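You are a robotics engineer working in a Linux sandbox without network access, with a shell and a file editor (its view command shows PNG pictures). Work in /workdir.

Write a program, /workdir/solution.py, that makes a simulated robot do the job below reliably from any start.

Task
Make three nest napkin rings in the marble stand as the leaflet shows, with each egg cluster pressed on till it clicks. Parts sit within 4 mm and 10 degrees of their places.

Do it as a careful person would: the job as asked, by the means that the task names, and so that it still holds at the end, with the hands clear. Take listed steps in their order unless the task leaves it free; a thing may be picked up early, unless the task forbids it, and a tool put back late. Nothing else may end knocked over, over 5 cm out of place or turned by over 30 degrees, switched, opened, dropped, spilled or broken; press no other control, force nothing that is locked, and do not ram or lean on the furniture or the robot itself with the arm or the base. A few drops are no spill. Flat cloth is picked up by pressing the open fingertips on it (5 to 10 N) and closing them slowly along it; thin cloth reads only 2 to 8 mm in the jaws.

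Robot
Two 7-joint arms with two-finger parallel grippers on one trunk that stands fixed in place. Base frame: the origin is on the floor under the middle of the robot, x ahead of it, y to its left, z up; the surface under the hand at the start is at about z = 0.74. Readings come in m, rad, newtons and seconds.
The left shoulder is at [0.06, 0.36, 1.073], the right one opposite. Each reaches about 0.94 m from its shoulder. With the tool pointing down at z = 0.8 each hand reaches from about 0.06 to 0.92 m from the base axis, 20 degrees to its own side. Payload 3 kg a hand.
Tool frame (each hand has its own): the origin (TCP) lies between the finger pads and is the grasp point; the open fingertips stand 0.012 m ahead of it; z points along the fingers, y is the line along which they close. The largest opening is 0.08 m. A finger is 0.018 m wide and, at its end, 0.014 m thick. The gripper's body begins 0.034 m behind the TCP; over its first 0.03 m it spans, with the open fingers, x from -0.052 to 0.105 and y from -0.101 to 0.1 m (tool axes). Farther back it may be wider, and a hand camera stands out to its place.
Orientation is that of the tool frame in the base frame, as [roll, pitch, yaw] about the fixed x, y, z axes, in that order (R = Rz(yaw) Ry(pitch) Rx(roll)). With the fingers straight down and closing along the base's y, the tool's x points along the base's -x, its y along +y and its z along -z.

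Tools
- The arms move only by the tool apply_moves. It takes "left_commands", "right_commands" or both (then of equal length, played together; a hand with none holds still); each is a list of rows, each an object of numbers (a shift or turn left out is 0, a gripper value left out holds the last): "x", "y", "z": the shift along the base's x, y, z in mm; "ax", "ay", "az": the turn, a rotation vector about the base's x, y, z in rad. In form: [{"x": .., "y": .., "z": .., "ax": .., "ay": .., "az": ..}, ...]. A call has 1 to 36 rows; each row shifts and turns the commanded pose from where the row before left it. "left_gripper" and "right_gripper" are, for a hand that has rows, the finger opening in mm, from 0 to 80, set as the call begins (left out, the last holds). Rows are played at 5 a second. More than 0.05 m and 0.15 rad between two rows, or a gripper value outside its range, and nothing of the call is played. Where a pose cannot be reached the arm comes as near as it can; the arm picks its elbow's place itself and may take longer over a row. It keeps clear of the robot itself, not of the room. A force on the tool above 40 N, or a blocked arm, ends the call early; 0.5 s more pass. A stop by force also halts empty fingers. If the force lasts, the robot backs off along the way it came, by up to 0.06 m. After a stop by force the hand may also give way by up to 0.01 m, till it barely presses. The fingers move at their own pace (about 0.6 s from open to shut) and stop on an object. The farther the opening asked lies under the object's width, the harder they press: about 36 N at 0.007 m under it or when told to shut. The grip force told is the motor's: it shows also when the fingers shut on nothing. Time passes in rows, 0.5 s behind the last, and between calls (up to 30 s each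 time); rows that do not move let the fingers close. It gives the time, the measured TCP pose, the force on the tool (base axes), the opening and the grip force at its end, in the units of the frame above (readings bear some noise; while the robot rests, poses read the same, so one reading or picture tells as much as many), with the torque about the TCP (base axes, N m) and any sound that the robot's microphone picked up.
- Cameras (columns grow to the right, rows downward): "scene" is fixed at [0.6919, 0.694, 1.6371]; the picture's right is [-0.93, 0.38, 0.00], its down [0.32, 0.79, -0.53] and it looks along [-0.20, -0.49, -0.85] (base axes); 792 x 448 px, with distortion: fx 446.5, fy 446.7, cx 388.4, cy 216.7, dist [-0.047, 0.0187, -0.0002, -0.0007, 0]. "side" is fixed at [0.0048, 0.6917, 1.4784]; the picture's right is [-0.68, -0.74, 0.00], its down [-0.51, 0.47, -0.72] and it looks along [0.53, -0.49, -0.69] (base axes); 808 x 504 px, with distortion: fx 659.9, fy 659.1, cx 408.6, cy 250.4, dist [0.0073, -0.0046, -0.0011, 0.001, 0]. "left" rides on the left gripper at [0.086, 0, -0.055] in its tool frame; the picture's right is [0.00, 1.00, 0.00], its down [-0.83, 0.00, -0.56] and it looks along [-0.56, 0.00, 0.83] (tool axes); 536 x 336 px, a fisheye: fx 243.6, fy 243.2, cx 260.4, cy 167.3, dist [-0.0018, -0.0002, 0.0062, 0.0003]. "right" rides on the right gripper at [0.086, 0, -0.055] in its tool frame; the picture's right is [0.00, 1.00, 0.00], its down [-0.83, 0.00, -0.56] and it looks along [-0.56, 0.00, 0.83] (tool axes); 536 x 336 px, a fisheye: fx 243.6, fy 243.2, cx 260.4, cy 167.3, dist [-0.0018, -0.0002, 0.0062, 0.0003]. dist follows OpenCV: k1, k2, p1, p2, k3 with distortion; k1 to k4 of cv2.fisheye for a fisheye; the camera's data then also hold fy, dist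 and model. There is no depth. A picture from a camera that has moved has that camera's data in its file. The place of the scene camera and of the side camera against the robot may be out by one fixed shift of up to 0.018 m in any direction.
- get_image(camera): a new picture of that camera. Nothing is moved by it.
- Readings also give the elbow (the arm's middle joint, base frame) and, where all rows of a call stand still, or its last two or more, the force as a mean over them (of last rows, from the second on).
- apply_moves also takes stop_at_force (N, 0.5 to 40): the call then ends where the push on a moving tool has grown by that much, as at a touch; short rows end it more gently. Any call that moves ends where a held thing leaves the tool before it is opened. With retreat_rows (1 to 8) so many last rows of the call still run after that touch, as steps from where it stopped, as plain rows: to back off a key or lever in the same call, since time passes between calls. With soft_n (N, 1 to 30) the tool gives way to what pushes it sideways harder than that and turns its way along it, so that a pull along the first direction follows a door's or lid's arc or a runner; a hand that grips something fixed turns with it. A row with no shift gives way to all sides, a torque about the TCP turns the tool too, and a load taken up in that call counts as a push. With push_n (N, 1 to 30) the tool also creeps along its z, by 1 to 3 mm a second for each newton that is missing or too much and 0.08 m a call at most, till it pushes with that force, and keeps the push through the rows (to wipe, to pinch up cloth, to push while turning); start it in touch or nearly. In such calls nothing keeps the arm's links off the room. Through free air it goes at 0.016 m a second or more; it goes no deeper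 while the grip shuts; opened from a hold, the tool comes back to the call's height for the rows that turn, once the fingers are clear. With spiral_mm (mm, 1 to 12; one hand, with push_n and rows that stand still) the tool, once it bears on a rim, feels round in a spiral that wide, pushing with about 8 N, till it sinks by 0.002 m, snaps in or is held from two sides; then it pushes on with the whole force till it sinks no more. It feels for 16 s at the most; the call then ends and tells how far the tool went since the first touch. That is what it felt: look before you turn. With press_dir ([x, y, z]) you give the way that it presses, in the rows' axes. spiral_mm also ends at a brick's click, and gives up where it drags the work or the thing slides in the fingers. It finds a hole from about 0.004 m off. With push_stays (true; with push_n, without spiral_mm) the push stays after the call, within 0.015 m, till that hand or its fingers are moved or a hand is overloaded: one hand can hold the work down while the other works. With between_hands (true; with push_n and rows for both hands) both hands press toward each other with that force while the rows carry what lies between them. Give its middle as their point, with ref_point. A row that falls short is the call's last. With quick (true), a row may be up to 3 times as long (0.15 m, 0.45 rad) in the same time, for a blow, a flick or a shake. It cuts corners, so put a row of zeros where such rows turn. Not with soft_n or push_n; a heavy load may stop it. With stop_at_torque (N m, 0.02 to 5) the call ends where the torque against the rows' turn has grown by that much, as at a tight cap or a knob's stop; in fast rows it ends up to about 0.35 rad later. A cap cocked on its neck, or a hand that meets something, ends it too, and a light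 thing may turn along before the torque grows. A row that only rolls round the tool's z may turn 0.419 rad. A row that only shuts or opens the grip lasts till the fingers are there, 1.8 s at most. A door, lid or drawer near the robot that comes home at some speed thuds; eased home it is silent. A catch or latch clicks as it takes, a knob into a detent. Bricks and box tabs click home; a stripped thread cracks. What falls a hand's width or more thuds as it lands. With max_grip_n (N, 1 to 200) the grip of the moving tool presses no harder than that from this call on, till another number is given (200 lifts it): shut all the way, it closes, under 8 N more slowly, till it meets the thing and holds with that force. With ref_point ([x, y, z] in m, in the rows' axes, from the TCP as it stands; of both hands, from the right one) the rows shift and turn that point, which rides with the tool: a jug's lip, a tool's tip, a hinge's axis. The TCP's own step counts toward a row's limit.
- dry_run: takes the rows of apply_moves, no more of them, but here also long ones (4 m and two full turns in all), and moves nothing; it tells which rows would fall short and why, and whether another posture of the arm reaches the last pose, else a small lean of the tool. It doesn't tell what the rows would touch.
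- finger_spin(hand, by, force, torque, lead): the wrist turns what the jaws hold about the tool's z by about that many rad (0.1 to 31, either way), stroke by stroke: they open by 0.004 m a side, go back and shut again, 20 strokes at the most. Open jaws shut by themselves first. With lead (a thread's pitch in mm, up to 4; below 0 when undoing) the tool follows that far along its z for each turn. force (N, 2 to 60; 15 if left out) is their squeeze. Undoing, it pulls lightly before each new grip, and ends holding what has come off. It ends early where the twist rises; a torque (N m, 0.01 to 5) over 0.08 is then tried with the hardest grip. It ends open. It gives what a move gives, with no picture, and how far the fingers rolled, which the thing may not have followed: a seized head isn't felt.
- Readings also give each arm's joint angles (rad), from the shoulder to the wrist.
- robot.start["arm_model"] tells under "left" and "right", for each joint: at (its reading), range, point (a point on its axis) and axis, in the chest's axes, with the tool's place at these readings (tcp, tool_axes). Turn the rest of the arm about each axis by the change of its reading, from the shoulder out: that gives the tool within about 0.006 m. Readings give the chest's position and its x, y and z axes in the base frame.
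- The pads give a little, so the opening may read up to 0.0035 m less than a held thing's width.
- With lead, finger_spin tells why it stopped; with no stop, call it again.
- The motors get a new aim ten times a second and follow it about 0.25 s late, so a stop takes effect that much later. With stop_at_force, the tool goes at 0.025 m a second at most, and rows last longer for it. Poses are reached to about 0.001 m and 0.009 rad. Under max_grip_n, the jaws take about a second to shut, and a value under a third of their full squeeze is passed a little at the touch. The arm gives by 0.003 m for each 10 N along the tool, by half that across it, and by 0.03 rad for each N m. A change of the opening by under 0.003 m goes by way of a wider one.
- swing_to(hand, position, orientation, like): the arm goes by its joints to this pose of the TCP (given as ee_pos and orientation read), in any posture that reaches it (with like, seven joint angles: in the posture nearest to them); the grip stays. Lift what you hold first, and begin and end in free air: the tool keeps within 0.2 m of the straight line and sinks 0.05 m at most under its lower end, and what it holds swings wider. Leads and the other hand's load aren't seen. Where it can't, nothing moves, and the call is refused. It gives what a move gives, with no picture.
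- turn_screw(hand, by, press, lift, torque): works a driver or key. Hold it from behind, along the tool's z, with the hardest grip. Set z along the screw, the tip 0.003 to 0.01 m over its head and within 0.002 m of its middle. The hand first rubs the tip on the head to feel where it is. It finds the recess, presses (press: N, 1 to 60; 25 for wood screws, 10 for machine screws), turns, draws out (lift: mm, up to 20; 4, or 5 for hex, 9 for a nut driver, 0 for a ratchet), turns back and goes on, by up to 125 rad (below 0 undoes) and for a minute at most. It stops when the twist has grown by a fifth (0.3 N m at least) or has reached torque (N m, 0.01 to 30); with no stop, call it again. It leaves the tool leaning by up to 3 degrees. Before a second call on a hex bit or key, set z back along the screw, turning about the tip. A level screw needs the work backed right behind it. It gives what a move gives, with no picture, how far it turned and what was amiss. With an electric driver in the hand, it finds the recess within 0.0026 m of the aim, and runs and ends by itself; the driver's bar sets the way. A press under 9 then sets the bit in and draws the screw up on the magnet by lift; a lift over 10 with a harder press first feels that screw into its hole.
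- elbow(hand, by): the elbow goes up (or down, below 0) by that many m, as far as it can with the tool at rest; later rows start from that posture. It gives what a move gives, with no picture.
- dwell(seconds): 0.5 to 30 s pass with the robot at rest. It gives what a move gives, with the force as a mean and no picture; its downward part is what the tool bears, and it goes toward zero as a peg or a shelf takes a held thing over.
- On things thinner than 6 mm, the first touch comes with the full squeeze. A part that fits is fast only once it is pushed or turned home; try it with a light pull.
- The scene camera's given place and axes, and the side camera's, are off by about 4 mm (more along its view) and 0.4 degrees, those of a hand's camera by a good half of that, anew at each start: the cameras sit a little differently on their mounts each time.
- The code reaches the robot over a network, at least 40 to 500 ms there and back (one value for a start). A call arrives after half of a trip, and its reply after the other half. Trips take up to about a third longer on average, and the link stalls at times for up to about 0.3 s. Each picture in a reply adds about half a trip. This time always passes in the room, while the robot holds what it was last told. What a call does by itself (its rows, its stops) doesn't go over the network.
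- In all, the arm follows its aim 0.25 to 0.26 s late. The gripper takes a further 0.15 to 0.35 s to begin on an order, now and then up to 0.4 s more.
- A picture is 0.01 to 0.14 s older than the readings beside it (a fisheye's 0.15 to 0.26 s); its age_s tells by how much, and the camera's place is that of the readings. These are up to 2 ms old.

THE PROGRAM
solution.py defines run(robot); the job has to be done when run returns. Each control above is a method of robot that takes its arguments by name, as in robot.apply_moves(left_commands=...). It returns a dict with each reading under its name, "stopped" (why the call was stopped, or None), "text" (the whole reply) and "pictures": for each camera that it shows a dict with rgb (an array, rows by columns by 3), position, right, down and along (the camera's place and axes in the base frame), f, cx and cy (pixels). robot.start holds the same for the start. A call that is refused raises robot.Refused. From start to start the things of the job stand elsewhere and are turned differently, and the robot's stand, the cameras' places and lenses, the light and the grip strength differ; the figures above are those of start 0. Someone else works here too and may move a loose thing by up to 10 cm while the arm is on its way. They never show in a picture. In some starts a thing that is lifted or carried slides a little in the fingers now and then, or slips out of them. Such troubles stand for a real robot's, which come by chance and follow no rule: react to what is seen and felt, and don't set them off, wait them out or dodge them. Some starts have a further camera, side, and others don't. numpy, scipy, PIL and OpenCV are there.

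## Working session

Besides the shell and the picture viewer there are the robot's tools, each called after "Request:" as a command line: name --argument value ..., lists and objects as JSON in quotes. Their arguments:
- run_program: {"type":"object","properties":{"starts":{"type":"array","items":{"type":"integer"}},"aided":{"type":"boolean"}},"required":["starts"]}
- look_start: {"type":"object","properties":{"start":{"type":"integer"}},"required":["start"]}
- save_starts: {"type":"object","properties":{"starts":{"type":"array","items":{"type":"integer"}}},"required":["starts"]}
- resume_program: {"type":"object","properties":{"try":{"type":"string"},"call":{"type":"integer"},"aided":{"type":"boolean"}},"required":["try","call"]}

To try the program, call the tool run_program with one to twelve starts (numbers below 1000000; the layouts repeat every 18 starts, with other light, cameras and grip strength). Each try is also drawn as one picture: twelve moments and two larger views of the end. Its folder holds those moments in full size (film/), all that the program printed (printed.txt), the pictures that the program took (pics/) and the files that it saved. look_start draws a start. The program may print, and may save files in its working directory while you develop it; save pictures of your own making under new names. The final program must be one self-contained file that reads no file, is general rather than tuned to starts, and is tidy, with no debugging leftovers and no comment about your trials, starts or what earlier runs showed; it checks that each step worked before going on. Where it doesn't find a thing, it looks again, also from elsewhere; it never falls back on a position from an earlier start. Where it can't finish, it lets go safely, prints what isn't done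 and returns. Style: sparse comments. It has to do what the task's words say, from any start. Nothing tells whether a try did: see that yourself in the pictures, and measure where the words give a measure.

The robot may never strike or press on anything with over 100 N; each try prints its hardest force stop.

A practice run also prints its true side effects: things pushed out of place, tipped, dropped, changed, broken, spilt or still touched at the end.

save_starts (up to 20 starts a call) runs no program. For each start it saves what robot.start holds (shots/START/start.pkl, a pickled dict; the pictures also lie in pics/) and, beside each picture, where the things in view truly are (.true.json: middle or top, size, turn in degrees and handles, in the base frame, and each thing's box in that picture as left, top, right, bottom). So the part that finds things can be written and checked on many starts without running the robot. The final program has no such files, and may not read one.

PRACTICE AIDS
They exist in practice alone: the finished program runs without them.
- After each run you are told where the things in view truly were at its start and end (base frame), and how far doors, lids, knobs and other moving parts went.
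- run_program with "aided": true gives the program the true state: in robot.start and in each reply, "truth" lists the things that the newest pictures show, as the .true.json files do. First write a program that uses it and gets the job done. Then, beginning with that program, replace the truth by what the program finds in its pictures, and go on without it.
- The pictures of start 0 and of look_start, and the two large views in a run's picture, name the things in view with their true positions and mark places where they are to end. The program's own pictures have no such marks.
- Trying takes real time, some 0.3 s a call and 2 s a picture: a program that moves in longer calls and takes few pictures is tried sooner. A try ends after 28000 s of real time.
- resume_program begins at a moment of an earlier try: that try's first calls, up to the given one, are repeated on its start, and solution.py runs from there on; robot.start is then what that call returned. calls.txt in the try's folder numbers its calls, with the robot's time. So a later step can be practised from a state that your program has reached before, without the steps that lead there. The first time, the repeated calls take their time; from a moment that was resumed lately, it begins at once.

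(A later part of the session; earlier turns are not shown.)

View /workdir/tmp/scenes0.png

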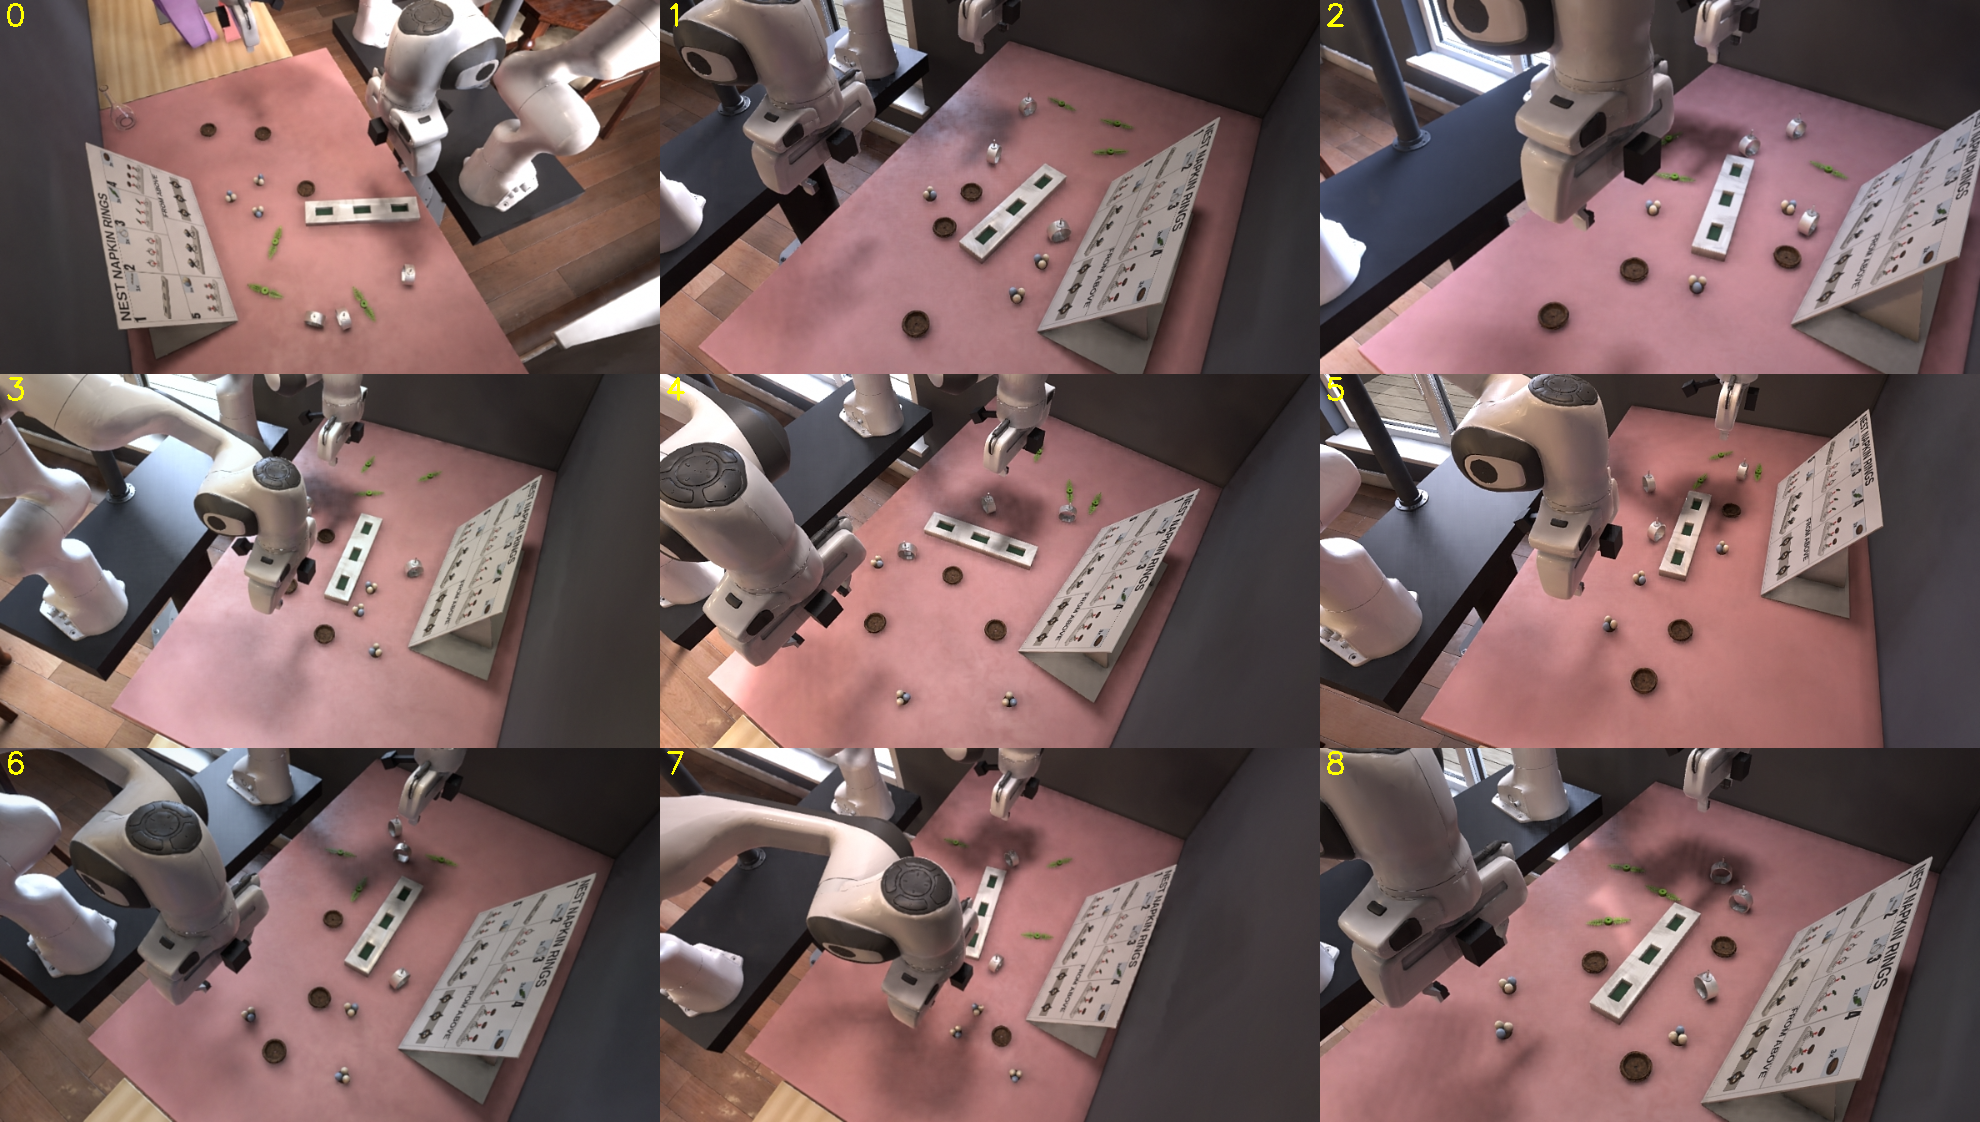

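View /workdir/tmp/scenes1.png

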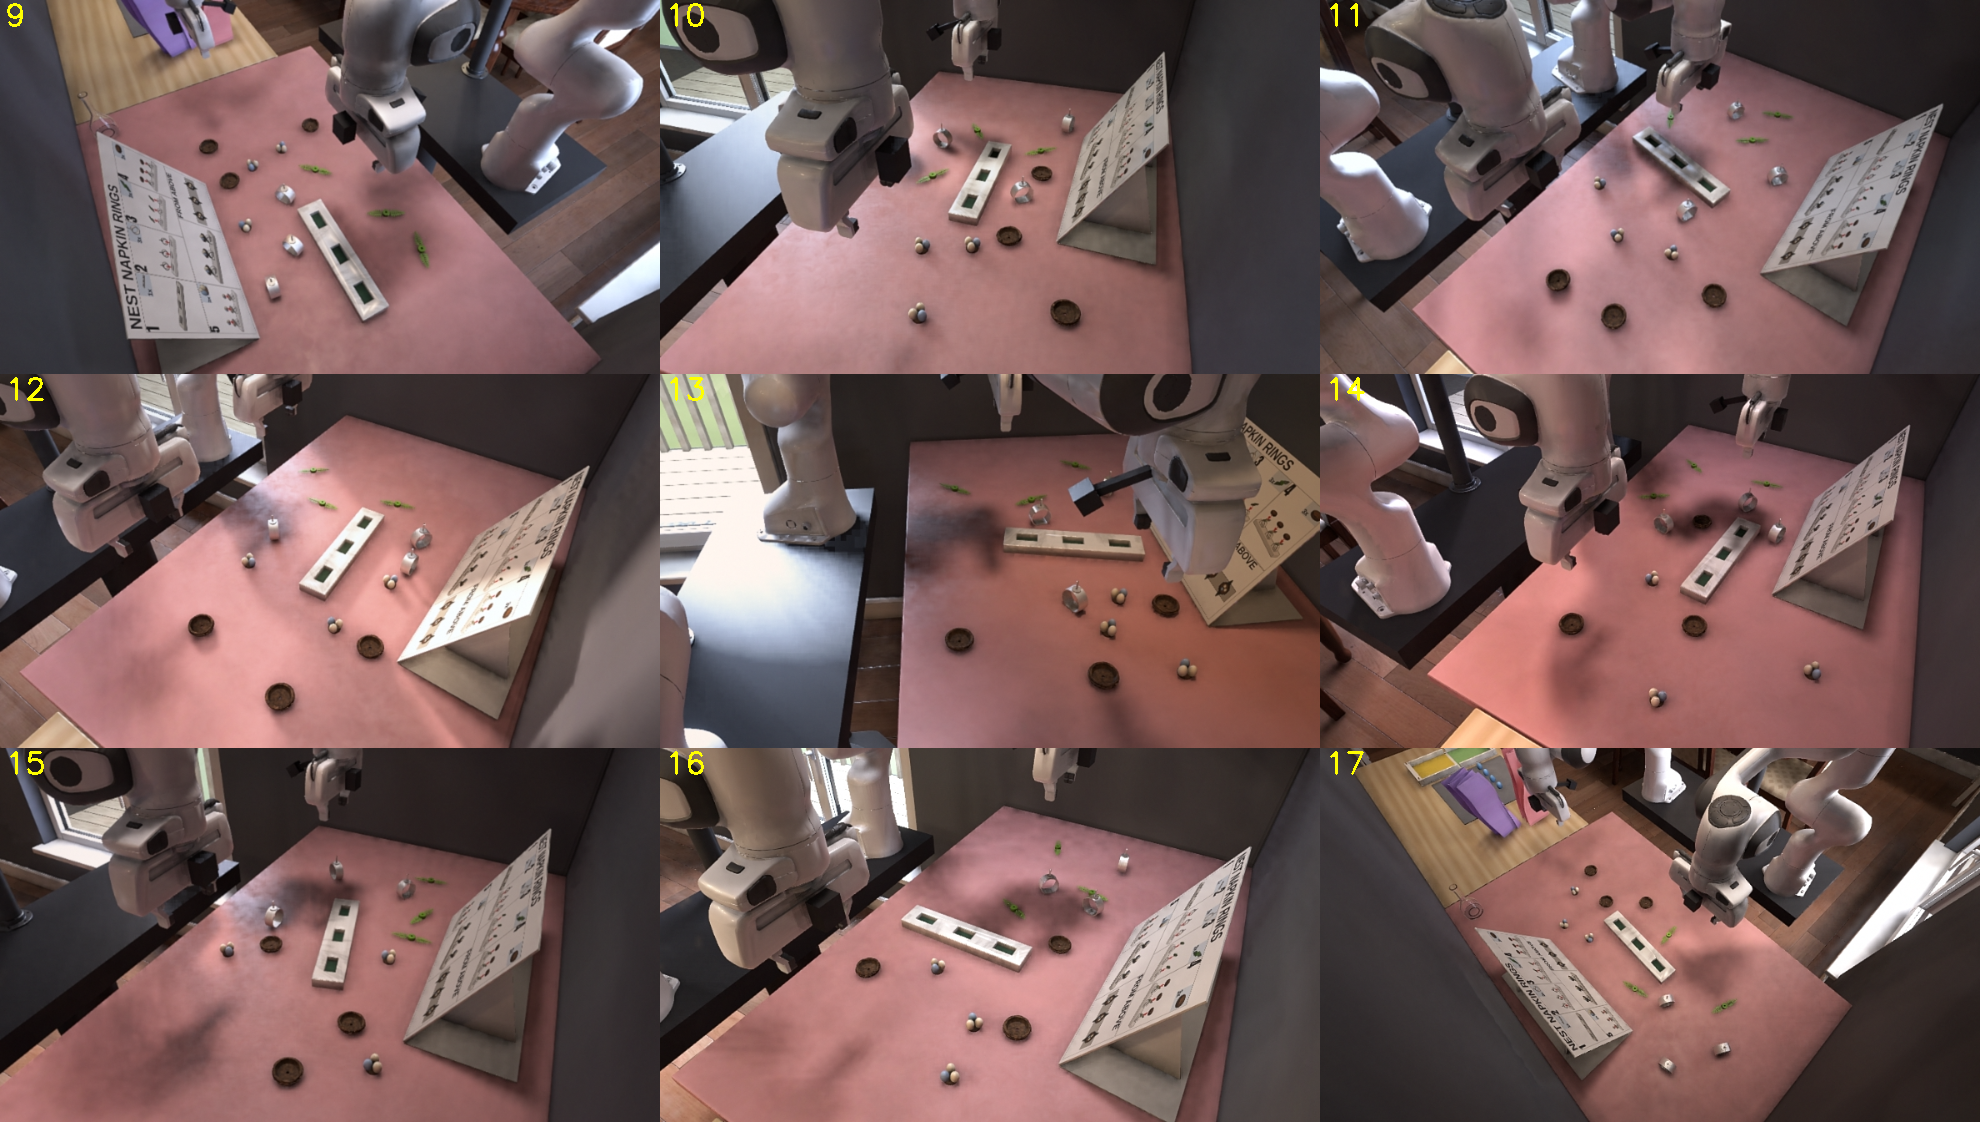

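```bash
cd /workdir; cat > tmp/base.py <<'E'
import numpy as np, cv2, pickle
from scipy.spatial.transform import Rotation as Rot
DOWN=np.diag([-1.,1,-1])
def Rz(a): return Rot.from_euler('z',a).as_matrix()
def Ry(a): return Rot.from_euler('y',a).as_matrix()
CAM=np.array([0.086,0,-0.055])
class Arm:
    def __init__(s,robot,name):
        s.r=robot; s.n=name; s.upd(robot.start)
    def upd(s,o):
        s.o=o; s.p=np.array(o[s.n+'_ee_pos']); s.R=Rot.from_euler('xyz',o[s.n+'_orientation']).as_matrix()
    def go(s,p,R=None,step=0.04,turn=0.13,grip=None,**kw):
        R=s.R if R is None else R
        d=np.array(p)-s.p; w=Rot.from_matrix(R@s.R.T).as_rotvec()
        n=int(max(1,np.ceil(np.linalg.norm(d)/step),np.ceil(np.linalg.norm(w)/turn)))
        row=dict(zip(['x','y','z','ax','ay','az'],[float(v) for v in np.r_[d*1000/n,w/n]]))
        a={s.n+'_commands':[row]*n}
        if grip is not None: a[s.n+'_gripper']=grip
        o=s.r.apply_moves(**a,**kw); s.upd(o)
        print('go',np.round(p,4),'->',s.p,np.round(np.degrees(Rot.from_matrix(R@s.R.T).as_rotvec()),2),o['stopped'],list(o['pictures']),o['clock'],o[s.n+'_wrist_force'],o[s.n+'_finger_gap'])
        return o
E
cat tmp/base.py > solution.py; cat >> solution.py <<'E'
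def run(robot):
    L=Arm(robot,'left')
    shots=[]
    def shot():
        o=robot.get_image(camera='left'); shots.append(o); return o
    R=Ry(-np.radians(28))@DOWN
    o=L.go([0.6,0.2,1.0],R); print(o['text']); print(o.keys())
    for c in ([0.64,0.17,0.98],[0.72,0.30,0.99],[0.72,0.17,0.99],[0.72,0.04,0.99],[0.69,0.04,0.9],[0.69,0.17,0.9],[0.69,0.30,0.9]):
        L.go(np.array(c)-R@CAM,R); o=shot()
    print(o['text'])
    L.go([0.6,0.25,0.95],DOWN)
    for p,z,yaw in (([0.454,0.248],0.83,39),([0.454,0.248],0.83,-51),([0.588,0.327],0.78,-15),([0.588,0.327],0.78,75),([0.694,0.221],0.78,0),([0.697,0.072],0.79,0),([0.601,0.101],0.8,0),([0.601,0.19],0.8,-90)):
        R=Rz(np.radians(yaw))@DOWN
        L.go([L.p[0],L.p[1],0.9]); L.go(p+[0.9],R); L.go(p+[z],R); shot()
    L.go([L.p[0],L.p[1],0.95])
    pickle.dump(shots,open('shots.pkl','wb'))
E
```

```text
(no output)
```

Request:
run_program --starts '[5]' --aided true

```text
start 5: the program ran to its end; ended at 66 s after 49 calls; force stops 0; side effects: none; picture: runs/002_start5/film.png
truly, at the start (base frame, m): marble stand middle [0.601, 0.101, 0.751], turned -90.0 degrees; steel hoop middle [0.454, 0.248, 0.773], turned 129.0 degrees; fern sprig middle [0.745, 0.421, 0.744], turned 0.0 degrees; twig nest middle [0.654, -0.181, 0.747], turned 81.0 degrees; steel hoop middle [0.7, 0.385, 0.773], turned 82.0 degrees; fern sprig middle [0.588, 0.327, 0.744], turned 165.0 degrees; twig nest middle [0.614, -0.308, 0.747], turned -26.0 degrees; steel hoop middle [0.529, 0.07, 0.773], turned 66.0 degrees; fern sprig middle [0.622, 0.474, 0.744], turned 134.0 degrees; twig nest middle [0.694, 0.221, 0.747], turned -82.0 degrees; egg cluster middle [0.533, -0.076, 0.753], turned 85.0 degrees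; egg cluster middle [0.512, -0.213, 0.753], turned 8.0 degrees; egg cluster middle [0.697, 0.072, 0.753], turned -16.0 degrees; leaflet middle [0.901, 0.17, 0.873], turned -91.0 degrees
truly, at the end (base frame, m): marble stand middle [0.601, 0.101, 0.751], turned -90.0 degrees; steel hoop middle [0.454, 0.248, 0.773], turned 129.0 degrees; fern sprig middle [0.745, 0.421, 0.744], turned 0.0 degrees; twig nest middle [0.654, -0.181, 0.747], turned 81.0 degrees; steel hoop middle [0.7, 0.385, 0.773], turned 82.0 degrees; fern sprig middle [0.588, 0.327, 0.744], turned 165.0 degrees; twig nest middle [0.614, -0.308, 0.747], turned -26.0 degrees; steel hoop middle [0.529, 0.07, 0.773], turned 66.0 degrees; fern sprig middle [0.622, 0.474, 0.744], turned 134.0 degrees; twig nest middle [0.694, 0.221, 0.747], turned -82.0 degrees; egg cluster middle [0.533, -0.076, 0.753], turned 85.0 degrees; egg cluster middle [0.512, -0.213, 0.753], turned 8.0 degrees; egg cluster middle [0.697, 0.072, 0.753], turned -16.0 degrees; leaflet middle [0.901, 0.17, 0.873], turned -91.0 degrees
] 0.08
go [0.454 0.248 0.9  ] -> [0.4545 0.2483 0.901 ] [ 0.07  0.06 -0.05] None [] 22.4 [0.4, -0.2, 0.3] 0.08
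go [0.454 0.248 0.83 ] -> [0.4551 0.249  0.8309] [ 0.   -0.15  0.23] None [] 23.6 [0.3, -0.6, 0.6] 0.08
go [0.4551 0.249  0.9   ] -> [0.4536 0.2481 0.8981] [ 0.1   0.08 -0.  ] None [] 25.2 [0.3, -0.5, 0.1] 0.08
go [0.454 0.248 0.9  ] -> [0.4547 0.2471 0.8997] [-0.07 -0.09  0.31] None [] 28.6 [-0.4, -0.4, -0.2] 0.08
go [0.454 0.248 0.83 ] -> [0.4542 0.2451 0.8314] [-0.11 -0.13  0.08] None [] 29.7 [0.1, 0.1, 0.7] 0.08
go [0.4542 0.2451 0.9   ] -> [0.4549 0.2462 0.8993] [ 0.04  0.04 -0.57] None [] 31.3 [0.4, 0.3, -0.8] 0.08
go [0.588 0.327 0.9  ] -> [0.5878 0.3308 0.8989] [0.05 0.1  0.22] None [] 33.2 [-0.3, 0.9, -1.6] 0.08
go [0.588 0.327 0.78 ] -> [0.5873 0.3226 0.7796] [-0.06  0.13  0.27] None [] 34.5 [-0.4, -0.3, -0.5] 0.08
go [0.5873 0.3226 0.9   ] -> [0.5872 0.3249 0.9005] [0.02 0.06 0.  ] None [] 36.6 [0.6, 0.1, 0.2] 0.08
go [0.588 0.327 0.9  ] -> [0.5884 0.3276 0.9006] [-0.05 -0.2  -0.38] None [] 39.9 [0.6, 0.7, 0.5] 0.08
go [0.588 0.327 0.78 ] -> [0.5871 0.328  0.7819] [0.33 0.36 0.19] None [] 41.5 [0.1, -0.6, 0.6] 0.08
go [0.5871 0.328  0.9   ] -> [0.5867 0.3276 0.8982] [-0.   -0.    0.11] None [] 43.3 [-0.6, -0.6, 0.2] 0.08
go [0.694 0.221 0.9  ] -> [0.6964 0.2206 0.8995] [-0.49 -0.17 -0.09] None [] 46.3 [-0.1, -0.5, 0.0] 0.08
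go [0.694 0.221 0.78 ] -> [0.695  0.2216 0.7809] [ 0.02  0.17 -0.21] None [] 47.8 [0.0, 0.5, 0.3] 0.08
go [0.695  0.2216 0.9   ] -> [0.6934 0.2211 0.9007] [0. 0. 0.] None [] 49.6 [-0.5, 0.2, -0.4] 0.08
go [0.697 0.072 0.9  ] -> [0.6985 0.0712 0.9003] [-0.09  0.    0.15] None [] 51.2 [0.4, 0.6, -0.1] 0.08
go [0.697 0.072 0.79 ] -> [0.6955 0.0735 0.789 ] [0.09 0.11 0.09] None [] 52.7 [0.2, 0.2, 0.2] 0.08
go [0.6955 0.0735 0.9   ] -> [0.6955 0.0743 0.9004] [0.   0.06 0.  ] None [] 54.4 [0.4, 0.1, -1.1] 0.08
go [0.601 0.101 0.9  ] -> [0.6001 0.0996 0.899 ] [0.21 0.29 0.09] None [] 55.8 [0.4, 0.3, 0.2] 0.08
go [0.601 0.101 0.8  ] -> [0.6032 0.1002 0.8017] [-0.09 -0.4   0.09] None [] 57.2 [0.3, 0.2, 1.3] 0.08
go [0.6032 0.1002 0.9   ] -> [0.6021 0.1005 0.8994] [ 0.    0.11 -0.  ] None [] 58.9 [0.7, -0.4, -0.4] 0.08
go [0.601 0.19  0.9  ] -> [0.6015 0.1909 0.8986] [-0.    0.09 -0.24] None [] 62.4 [-0.1, 0.0, -0.9] 0.08
go [0.601 0.19  0.8  ] -> [0.6005 0.1883 0.7993] [-0.11 -0.09  0.1 ] None [] 63.8 [-0.2, -0.1, 0.4] 0.08
go [0.6005 0.1883 0.95  ] -> [0.6003 0.1902 0.9488] [0.   0.13 0.  ] None [] 65.8 [1.2, 0.0, 0.1] 0.08
```

```bash
cd /workdir; ls runs/002_start5 runs/002_start5/pics | head -80; head -50 runs/002_start5/printed.txt | cut -c1-400; cat > tmp/mont.py <<'E'
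import sys,cv2,numpy as np
def mont(ims,cols,out,scale=1,labels=None):
    ims=[cv2.resize(i,None,fx=scale,fy=scale,interpolation=cv2.INTER_CUBIC if scale>1 else cv2.INTER_AREA) for i in ims]
    h=max(i.shape[0] for i in ims); w=max(i.shape[1] for i in ims)
    rows=-(-len(ims)//cols); M=np.zeros((rows*h,cols*w,3),np.uint8)
    for k,i in enumerate(ims):
        i=i.copy()
        if labels: cv2.putText(i,str(labels[k]),(3,15),0,0.5,(0,255,255),1)
        M[k//cols*h:k//cols*h+i.shape[0],k%cols*w:k%cols*w+i.shape[1]]=i
    cv2.imwrite(out,M)
if __name__=='__main__':
    fs=sys.argv[4:]
    mont([cv2.imread(f) for f in fs],int(sys.argv[2]),sys.argv[1],float(sys.argv[3]),[f.split('/')[-1] for f in fs])
E
```

```text
runs/002_start5:
calls.txt
film
film.png
pics
printed.txt
shots.pkl
solution.py

runs/002_start5/pics:
000_left.json
000_left.png
000_right.json
000_right.png
000_scene.json
000_scene.png
000_side.json
000_side.png
003_left.json
003_left.png
006_left.json
006_left.png
008_left.json
008_left.png
010_left.json
010_left.png
013_left.json
013_left.png
015_left.json
015_left.png
017_left.json
017_left.png
024_left.json
024_left.png
029_left.json
029_left.png
034_left.json
034_left.png
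039_left.json
039_left.png
044_left.json
044_left.png
049_left.json
049_left.png
053_left.json
053_left.png
058_left.json
058_left.png
go [0.6 0.2 1. ] -> [0.5993 0.1992 1.0005] [-0.08  0.19 -0.08] None [] 1.7 [0.2, -0.4, 0.1] 0.08
clock: 1.7
left_ee_pos: [0.5993, 0.1992, 1.0005]
left_orientation: [3.14, 0.492, -3.141]
left_wrist_force: [0.2, -0.4, 0.1]
left_moment: [-0.01, -0.03, -0.01]
left_finger_gap: 0.08
left_gripper_force: 0.1
left_joint angles: [0.204, 0.003, 0.059, 2.428, -0.499, 0.265, 0.719]
left_elbow: [0.1438, 0.3371, 1.3868]
right_ee_pos: [0.5087, -0.2595, 0.9942]
right_orientation: [3.141, 0.0, 3.142]
right_wrist_force: [-0.3, -1.0, 0.6]
right_moment: [-0.04, -0.03, 0.06]
right_finger_gap: 0.0802
right_gripper_force: 0.1
right_joint angles: [0.119, -0.157, 0.099, 2.464, 0.021, 0.834, 0.204]
right_elbow: [0.0899, -0.3449, 1.3962]
left joints allow a turn about the tool's z of: [4.363, -1.222]
chest position: [-0.0001, 0.0002, 1.0729]
chest axes: [[1.0, 0.0001, 0.0002], [-0.0001, 1.0, -0.0001], [-0.0002, 0.0001, 1.0]]
dict_keys(['stopped', 'text', 'clock', 'left_ee_pos', 'left_orientation', 'left_wrist_force', 'left_moment', 'left_finger_gap', 'left_gripper_force', 'left_joint angles', 'left_elbow', 'right_ee_pos', 'right_orientation', 'right_wrist_force', 'right_moment', 'right_finger_gap', 'right_gripper_force', 'right_joint angles', 'right_elbow', "left joints allow a turn about the tool's z of", 'chest posi
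go [0.7418 0.17   0.9718] -> [0.7406 0.1716 0.9728] [-0.08 -0.1  -0.19] None [] 3.3 [-0.5, -0.3, 0.2] 0.08
go [0.8218 0.3    0.9818] -> [0.8236 0.2944 0.9801] [ 0.18 -0.5   0.07] None [] 5.4 [0.1, 0.2, 0.5] 0.08
go [0.8218 0.17   0.9818] -> [0.8201 0.1754 0.9816] [-0.18  0.3  -0.01] None [] 7.5 [0.3, -0.2, -0.1] 0.08
go [0.8218 0.04   0.9818] -> [0.823  0.0378 0.984 ] [-0.18  0.19 -0.01] None [] 9.4 [0.3, 0.7, 0.5] 0.08
go [0.7918 0.04   0.8918] -> [0.7907 0.0392 0.8913] [0.08 0.02 0.13] None [] 11.2 [0.2, 0.8, 0.5] 0.08
go [0.7918 0.17   0.8918] -> [0.7922 0.1687 0.8923] [ 0.08 -0.21  0.13] None [] 14.0 [-0.2, 0.1, 0.0] 0.08
go [0.7918 0.3    0.8918] -> [0.793  0.3017 0.8917] [ 0.18 -0.21  0.13] None [] 16.1 [0.2, -0.3, 0.4] 0.08
taken
go [0.6  0.25 0.95] -> [0.5996 0.2513 0.9486] [-0.21  0.52 -0.32] None [] 19.3 [0.4, -0.6, -0.8] 0.08
go [0.5996 0.2513 0.9   ] -> [0.5988 0.2521 0.8994] [0. 0. 0.] None [] 20.4 [0.3, -0.9, 1.0] 0.08
go [0.454 0.248 0.9  ] -> [0.4545 0.2483 0.901 ] [ 0.07  0.06 -0.05] None [] 22.4 [0.4, -0.2, 0.3] 0.08
go [0.454 0.248 0.83 ] -> [0.4551 0.249  0.8309] [ 0.   -0.15  0.23] None [] 23.6 [0.3, -0.6, 0.6] 0.08
go [0.4551 0.249  0.9   ] -> [0.4536 0.2481 0.8981] [ 0.1   0.08 -0.  ] None [] 25.2 [0.3, -0.5, 0.1] 0.08
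go [0.454 0.248 0.9  ] -> [0.4547 0.2471 0.8997] [-0.07 -0.09  0.31] None [] 28.6 [-0.4, -0.4, -0.2] 0.08
go [0.454 0.248 0.83 ] -> [0.4542 0.2451 0.8314] [-0.11 -0.13  0.08] None [] 29.7 [0.1, 0.1, 0.7] 0.08
go [0.4542 0.2451 0.9   ] -> [0.4549 0.2462 0.8993] [ 0.04  0.04 -0.57] None [] 31.3 [0.4, 0.3, -0.8] 0.08
go [0.588 0.327 0.9  ] -> [0.5878 0.3308 0.8989] [0.05 0.1  0.22] None [] 33.2 [-0.3, 0.9, -1.6] 0.08
go [0.588 0.327 0.78 ] -> [0.5873 0.3226 0.7796] [-0.06  0.13  0.27] None [] 34.5 [-0.4, -0.3, -0.5] 0.08
go [0.5873 0.3226 0.9   ] -> [0.5872 0.3249 0.9005] [0.02 0.06 0.  ] None [] 36.6 [0.6, 0.1, 0.2] 0.08
go [0.588 0.327 0.9  ] -> [0.5884 0.3276 0.9006] [-0.05 -0.2  -0.38] None [] 39.9 [0.6, 0.7, 0.5] 0.08
go [0.588 0.327 0.78 ] -> [0.5871 0.328  0.7819] [0.33 0.36 0.19] None [] 41.5 [0.1, -0.6, 0.6] 0.08
go [0.5871 0.328  0.9   ] -> [0.5867 0.3276 0.8982] [-0.   -0.    0.11] None [] 43.3 [-0.6, -0.6, 0.2] 0.08
go [0.694 0.221 0.9  ] -> [0.6964 0.2206 0.8995] [-0.49 -0.17 -0.09] None [] 46.3 [-0.1, -0.5, 0.0] 0.08
go [0.694 0.221 0.78 ] -> [0.695  0.2216 0.7809] [ 0.02  0.17 -0.21] None [] 47.8 [0.0, 0.5, 0.3] 0.08
go [0.695  0.2216 0.9   ] -> [0.6934 0.2211 0.9007] [0. 0. 0.] None [] 49.6 [-0.5, 0.2, -0.4] 0.08
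go [0.697 0.072 0.9  ] -> [0.6985 0.0712 0.9003] [-0.09  0.    0.15] None [] 51.2 [0.4, 0.6, -0.1] 0.08
go [0.697 0.072 0.79 ] -> [0.6955 0.0735 0.789 ] [0.09 0.11 0.09] None [] 52.7 [0.2, 0.2, 0.2] 0.08
go [0.6955 0.0735 0.9   ] -> [0.6955 0.0743 0.9004] [0.   0.06 0.  ] None [] 54.4 [0.4, 0.1, -1.1] 0.08
```

```bash
cd /workdir; python3 - <<'E'
import cv2,sys
sys.path.insert(0,'tmp')
from mont import mont
d='runs/002_start5/pics/'
mont([cv2.rotate(cv2.imread(d+f'{n:03d}_left.png'),cv2.ROTATE_180) for n in (6,8,10,17,15,13)],3,'tmp/a.png',1.25)
mont([cv2.imread(d+f'{n:03d}_left.png')[40:290,120:400] for n in (24,29,34,39,44,49,53,58)],4,'tmp/b.png',1.8)
E
```

```text
(no output)
```

View /workdir/tmp/a.png

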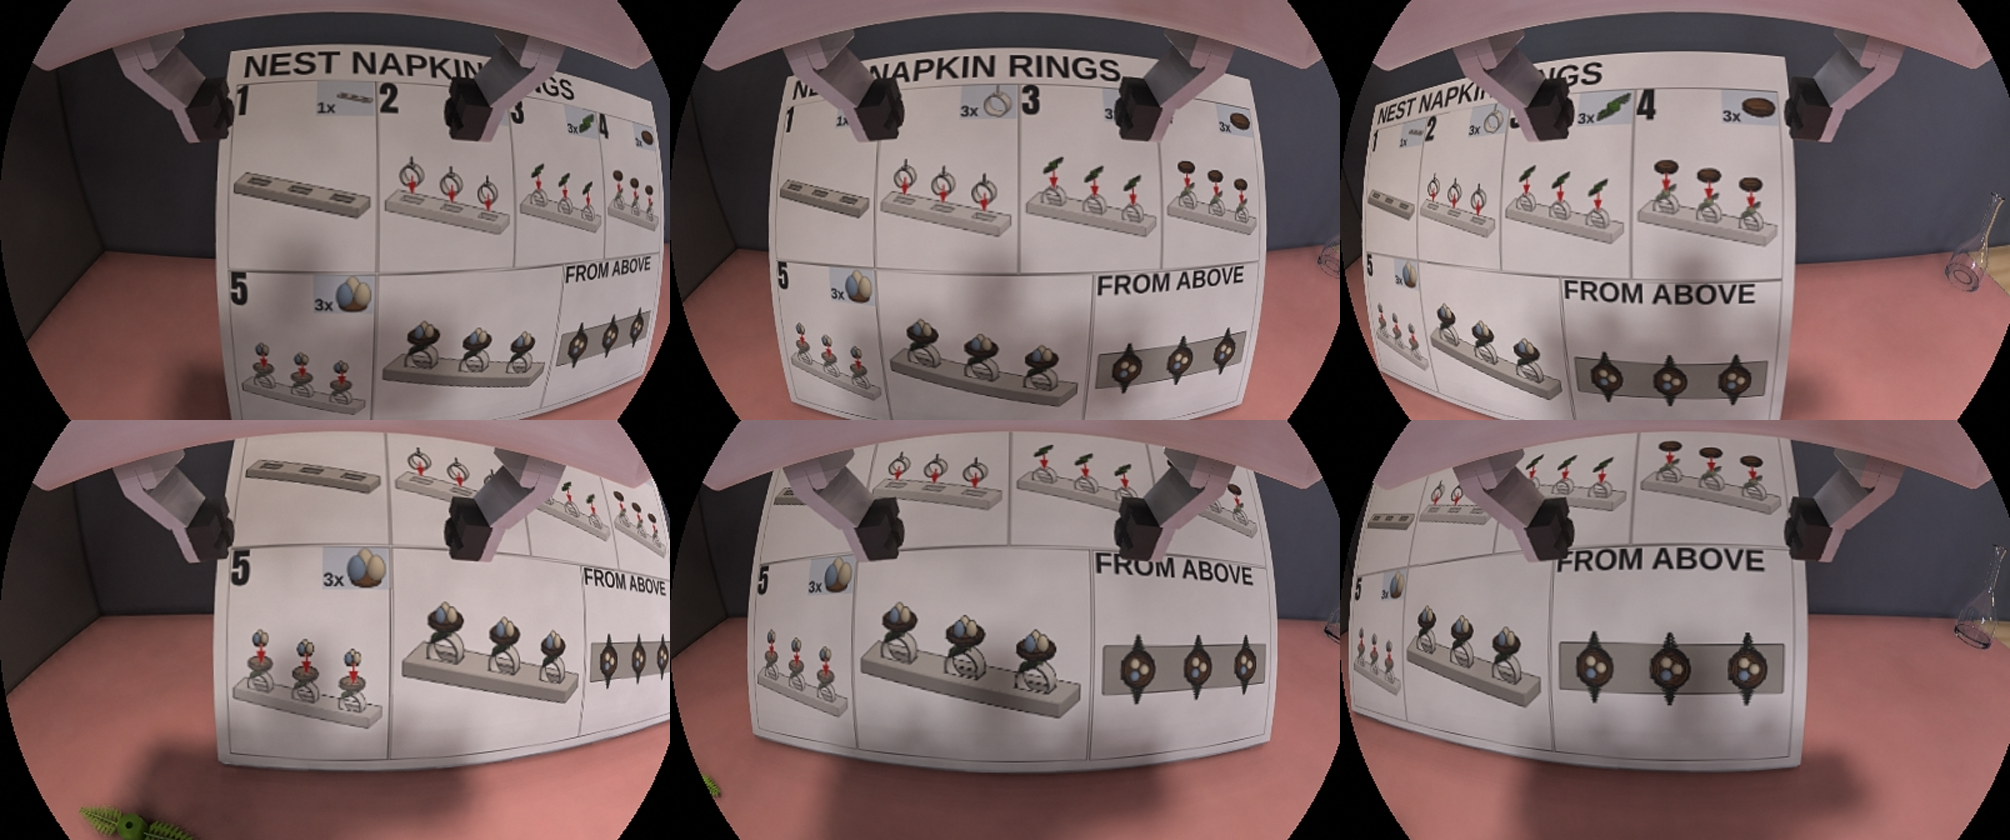

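View /workdir/tmp/b.png

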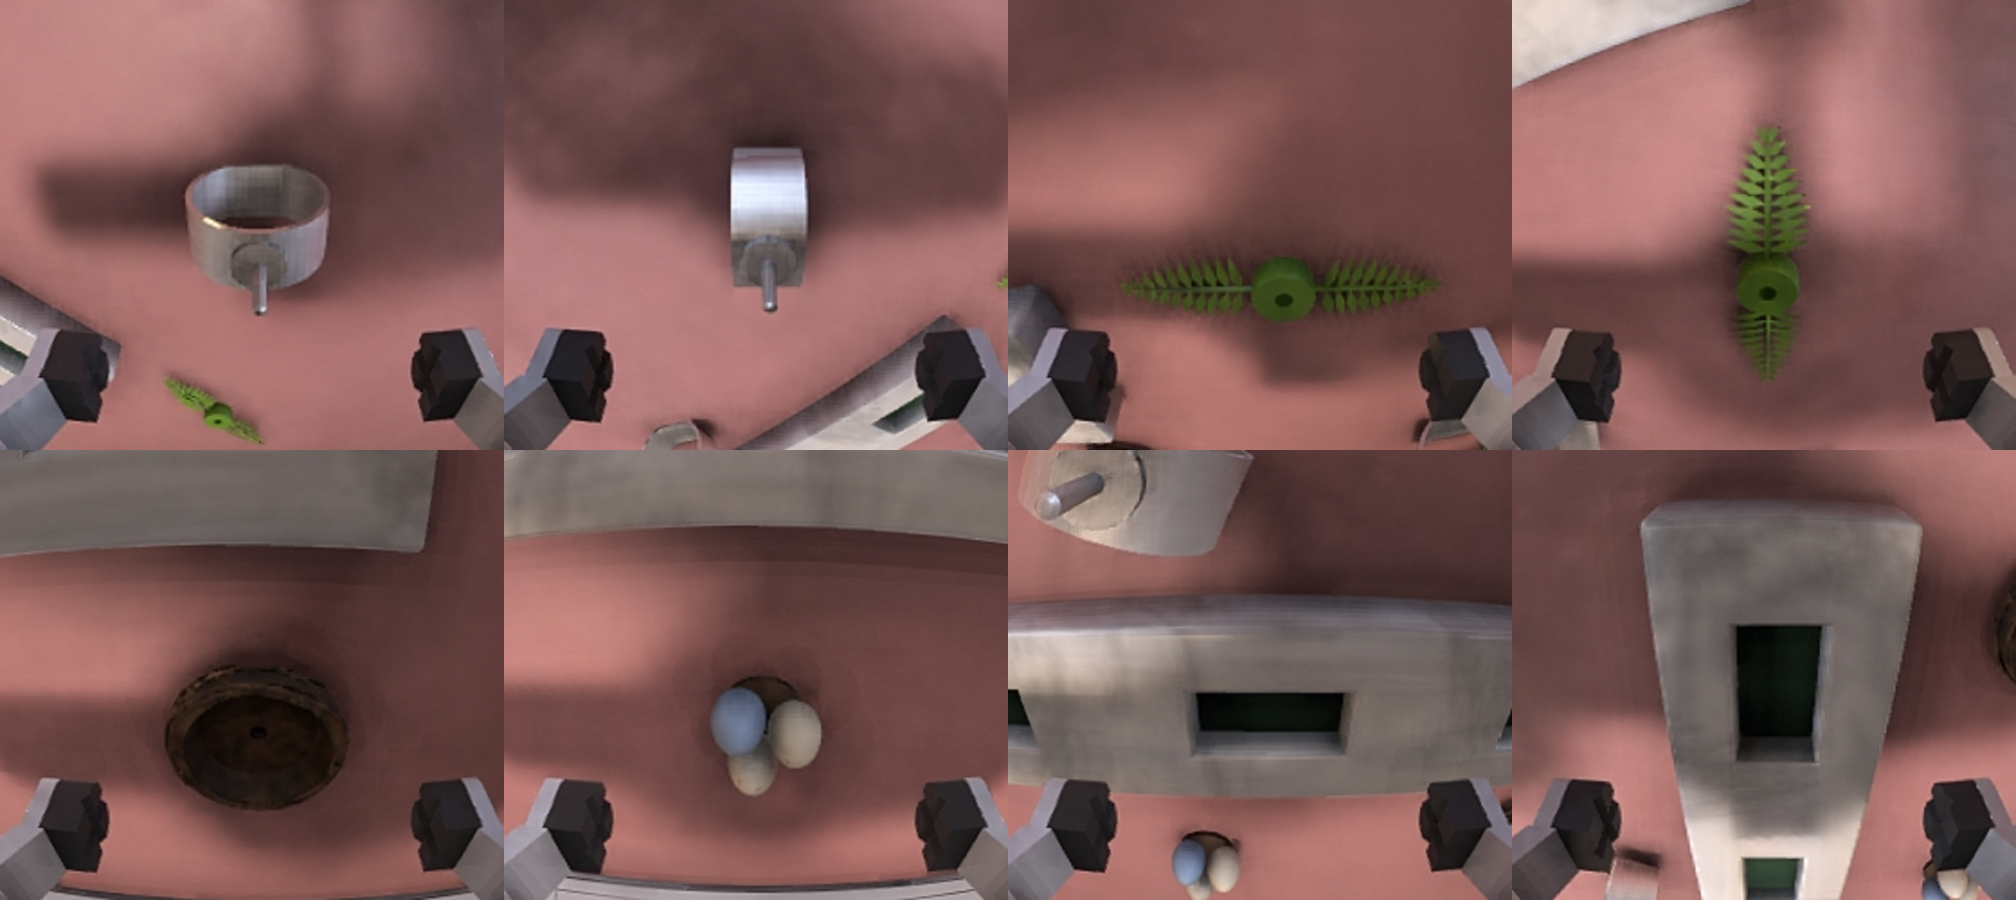

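```bash
cd /workdir; cat > tmp/cam.py <<'E'
import numpy as np, cv2, pickle, json
from scipy.spatial.transform import Rotation as Rot
def project(c,P):
    P=np.asarray(P,float); A=np.array([c['right'],c['down'],c['along']])
    q=(P-np.array(c['position']))@A.T
    x,y,z=q[...,0],q[...,1],q[...,2]; d=c['dist']
    if c['model']=='fisheye':
        r=np.hypot(x,y)+1e-12; t=np.arctan2(r,z); t2=t*t
        s=t*(1+t2*(d[0]+t2*(d[1]+t2*(d[2]+t2*d[3]))))/r
        u,v=x*s,y*s
    else:
        x=x/z;y=y/z; r2=x*x+y*y; k=1+r2*(d[0]+r2*(d[1]+r2*d[4]))
        u=x*k+2*d[2]*x*y+d[3]*(r2+2*x*x); v=y*k+d[2]*(r2+2*y*y)+2*d[3]*x*y
    return np.stack([u*c['f']+c['cx'],v*c['fy']+c['cy']],-1)
def warp(c,o,ex,ey,w,h,res):
    X,Y=np.meshgrid(np.arange(w)*res,np.arange(h)*res)
    P=np.array(o)+X[...,None]*np.array(ex)+Y[...,None]*np.array(ey)
    uv=project(c,P).astype(np.float32)
    return cv2.remap(np.ascontiguousarray(c['rgb'][:,:,::-1]),uv[...,0],uv[...,1],cv2.INTER_CUBIC)
def truth(i):
    import glob
    th={}
    for f in glob.glob(f'/workdir/shots/{i}/pics/*.true.json'):
        for t in json.load(open(f))['things']: th[(t['name'],tuple(t['centre']))]=t
    return [th[k] for k in sorted(th)]
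E
python3 - <<'E'
import sys; sys.path.insert(0,'tmp')
from cam import *; from mont import mont
S=pickle.load(open('runs/002_start5/shots.pkl','rb'))
print(S[0].keys())
for o in S:
    c=o['pictures']['left']
    if 'left_ee_pos' in o:
        R=Rot.from_euler('xyz',o['left_orientation']).as_matrix()
        print(o['left_ee_pos'],np.round(R.T@(c['position']-np.array(o['left_ee_pos']))*1000,2), np.round(R.T@c['along'],4),np.round(R.T@c['right'],4))
    else: print(c['position'],c['along'],c['right'])
print(S[0]['truth'][:2])
for i in range(18):
    s=pickle.load(open(f'shots/{i}/start.pkl','rb'))
    for h in ('left','right'):
        c=s['pictures'][h]; R=Rot.from_euler('xyz',s[h+'_orientation']).as_matrix()
        print(i,h,np.round(R.T@(c['position']-np.array(s[h+'_ee_pos']))*1000,1), np.round(R.T@c['along'],4),end=' | ')
    print()
E
cat runs/002_start5/calls.txt | head -12 | cut -c1-200
```

```text
dict_keys(['stopped', 'text', 'taken', 'truth', 'pictures'])
[0.6386 0.1715 0.9797] [ 0.8857  0.0019 -0.4643] [-0.0013  1.      0.0018]
[0.7216 0.2955 0.988 ] [ 0.8833 -0.0017 -0.4688] [ 1.7e-03  1.0e+00 -3.0e-04]
[0.7179 0.175  0.9886] [ 0.8875 -0.0016 -0.4609] [0.0026 1.     0.0018]
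[0.7206 0.0373 0.9916] [ 0.8875 -0.0015 -0.4607] [0.0026 1.     0.0018]
[0.6886 0.0392 0.8992] [ 0.884  -0.0029 -0.4675] [ 0.0024  1.     -0.0015]
[0.6902 0.1693 0.9002] [ 0.8836 -0.003  -0.4681] [ 0.0026  1.     -0.0014]
[0.6912 0.302  0.8998] [ 0.8838 -0.0031 -0.4677] [ 0.0027  1.     -0.0014]
[0.3873 0.1945 0.8853] [ 0.438   0.3527 -0.8269] [-0.6262  0.7797  0.0009]
[0.4    0.3123 0.8859] [ 0.3519 -0.4359 -0.8283] [7.783e-01 6.279e-01 3.000e-04]
[0.5033 0.3452 0.8334] [ 0.5459 -0.1463 -0.8249] [0.2636 0.9646 0.0033]
[0.5642 0.2445 0.8366] [ 0.1531  0.5386 -0.8285] [-0.9646  0.2636 -0.0068]
[0.6079 0.2213 0.835 ] [ 0.5656  0.002  -0.8247] [-4.e-03  1.e+00 -2.e-04]
[0.6087 0.0739 0.843 ] [ 0.565  -0.0029 -0.8252] [ 0.0023  1.     -0.002 ]
[0.5168 0.1001 0.8565] [ 0.5577  0.0012 -0.8301] [0.0024 1.     0.0031]
[0.6005 0.2754 0.8539] [-0.001  -0.5608 -0.8279] [ 1.0e+00 -2.1e-03  1.0e-04]
[{'name': 'marble stand', 'centre': [0.601, 0.101, 0.751], 'size': [0.3, 0.064, 0.023], 'yaw': -90.0, 'tilt': 0, 'foot_top_z': [0.74, 0.763]}, {'name': 'steel hoop', 'centre': [0.454, 0.248, 0.773], 'size': [0.048, 0.022, 0.066], 'yaw': 129.0, 'tilt': 0, 'foot_top_z': [0.74, 0.806]}]
0 left [ 86.    0.  -55.3] [-5.616e-01  8.000e-04  8.275e-01] | 0 right [ 84.8  -1.1 -54.5] [-5.617e-01 -3.000e-04  8.273e-01] | 
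1 left [ 85.3  -0.1 -55.2] [-5.626e-01 -2.000e-04  8.268e-01] | 1 right [ 86.5   0.5 -54.3] [-5.623e-01  5.000e-04  8.269e-01] | 
2 left [ 85.7  -0.1 -55.5] [-5.627e-01  8.000e-04  8.266e-01] | 2 right [ 85.2  -1.3 -54.4] [-0.5625  0.0009  0.8268] | 
3 left [ 85.7   0.2 -55.2] [-5.623e-01 -6.000e-04  8.269e-01] | 3 right [ 84.9  -0.5 -54.5] [-0.5621 -0.0013  0.827 ] | 
4 left [ 85.8   0.  -55.4] [-5.642e-01  1.000e-04  8.256e-01] | 4 right [ 86.5  -0.2 -54.7] [-5.646e-01 -5.000e-04  8.254e-01] | 
5 left [ 86.9  -0.2 -54.6] [-0.5633  0.0013  0.8262] | 5 right [ 84.3   0.3 -54.6] [-5.631e-01 -1.000e-04  8.264e-01] | 
6 left [ 85.5   0.2 -55.1] [-5.633e-01 -7.000e-04  8.263e-01] | 6 right [ 86.5  -0.2 -54.4] [-0.5631 -0.      0.8264] | 
7 left [ 85.4   0.2 -55.1] [-0.5621 -0.0016  0.827 ] | 7 right [ 86.9   0.3 -54.6] [-0.5625 -0.0014  0.8268] | 
8 left [ 85.8   0.  -55.2] [-5.619e-01 -3.000e-04  8.272e-01] | 8 right [ 85.2   0.8 -54.8] [-5.619e-01 -2.000e-04  8.271e-01] | 
9 left [ 85.7  -0.8 -55.3] [-0.5621  0.002   0.8271] | 9 right [ 85.6   1.5 -54.3] [-5.625e-01  2.000e-04  8.268e-01] | 
10 left [ 85.7  -0.1 -55.4] [-0.564  -0.0012  0.8258] | 10 right [ 85.9   1.6 -54.3] [-0.5639 -0.0013  0.8258] | 
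11 left [ 85.7  -0.  -55.3] [-0.5631 -0.0017  0.8264] | 11 right [ 84.6   0.8 -54.7] [-0.5627 -0.0009  0.8267] | 
12 left [ 85.6  -0.2 -55.1] [-0.5617 -0.0024  0.8274] | 12 right [ 85.9   1.2 -54.8] [-0.562  -0.0022  0.8272] | 
13 left [ 85.4  -0.  -55. ] [-0.5619 -0.0012  0.8272] | 13 right [ 86.6   0.7 -54.4] [-0.562  -0.0011  0.8272] | 
14 left [ 85.9  -0.1 -54.8] [-0.5627 -0.0011  0.8267] | 14 right [ 84.9   0.8 -54.7] [-5.626e-01 -8.000e-04  8.268e-01] | 
15 left [ 85.7   0.3 -55. ] [-0.562  -0.0011  0.8271] | 15 right [ 86.4  -1.  -54.5] [-5.623e-01 -2.000e-04  8.270e-01] | 
16 left [ 85.3  -0.2 -55.5] [-5.625e-01 -5.000e-04  8.268e-01] | 16 right [ 87.    0.7 -54.6] [-5.626e-01  4.000e-04  8.268e-01] | 
17 left [ 85.4   0.1 -55.2] [-0.5615  0.0016  0.8275] | 17 right [ 86.2  -1.1 -54.6] [-0.5621  0.0013  0.8271] | 
1 1.7 s apply_moves
2 3.3 s apply_moves
3 3.8 s get_image
4 5.4 s apply_moves
5 5.7 s get_image
6 7.5 s apply_moves
7 7.7 s get_image
8 9.4 s apply_moves
9 9.7 s get_image
10 11.2 s apply_moves
11 11.5 s get_image
12 14.0 s apply_moves
```

```bash
cd /workdir; python3 - <<'E'
import sys; sys.path.insert(0,'tmp')
from cam import *; from mont import mont
S=pickle.load(open('runs/002_start5/shots.pkl','rb'))
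def plane(t):
    a=np.radians(t['yaw']); ex=np.array([np.cos(a),np.sin(a),0]); fw=np.array([-np.sin(a),np.cos(a),0])
    base=np.array([*t['centre'][:2],0.74])-fw*0.0965
    up=fw*np.cos(np.radians(62))+np.array([0,0,np.sin(np.radians(62))])
    return base-ex*0.21+up*0.3,ex,-up
t=[t for t in truth(5) if t['name']=='leaflet'][0]
o,ex,ey=plane(t)
ims=[warp(S[4]['pictures']['left'],o+ex*0.26+ey*0.19,ex,ey,900,500,0.0002),warp(S[5]['pictures']['left'],o+ex*0.1+ey*0.19,ex,ey,900,500,0.0002)]
mont(ims,2,'tmp/a.png')
ims=[];lab=[]
for i in range(18):
    tt=[t for t in truth(i) if t['name']=='leaflet']
    if not tt: continue
    s=pickle.load(open(f'shots/{i}/start.pkl','rb'))
    o,ex,ey=plane(tt[0])
    ims.append(warp(s['pictures']['scene'],o+ey*0.15,ex,ey,420,150,0.001)); lab.append(i)
mont(ims,4,'tmp/b.png',1,lab)
E
```

```text
(no output)
```

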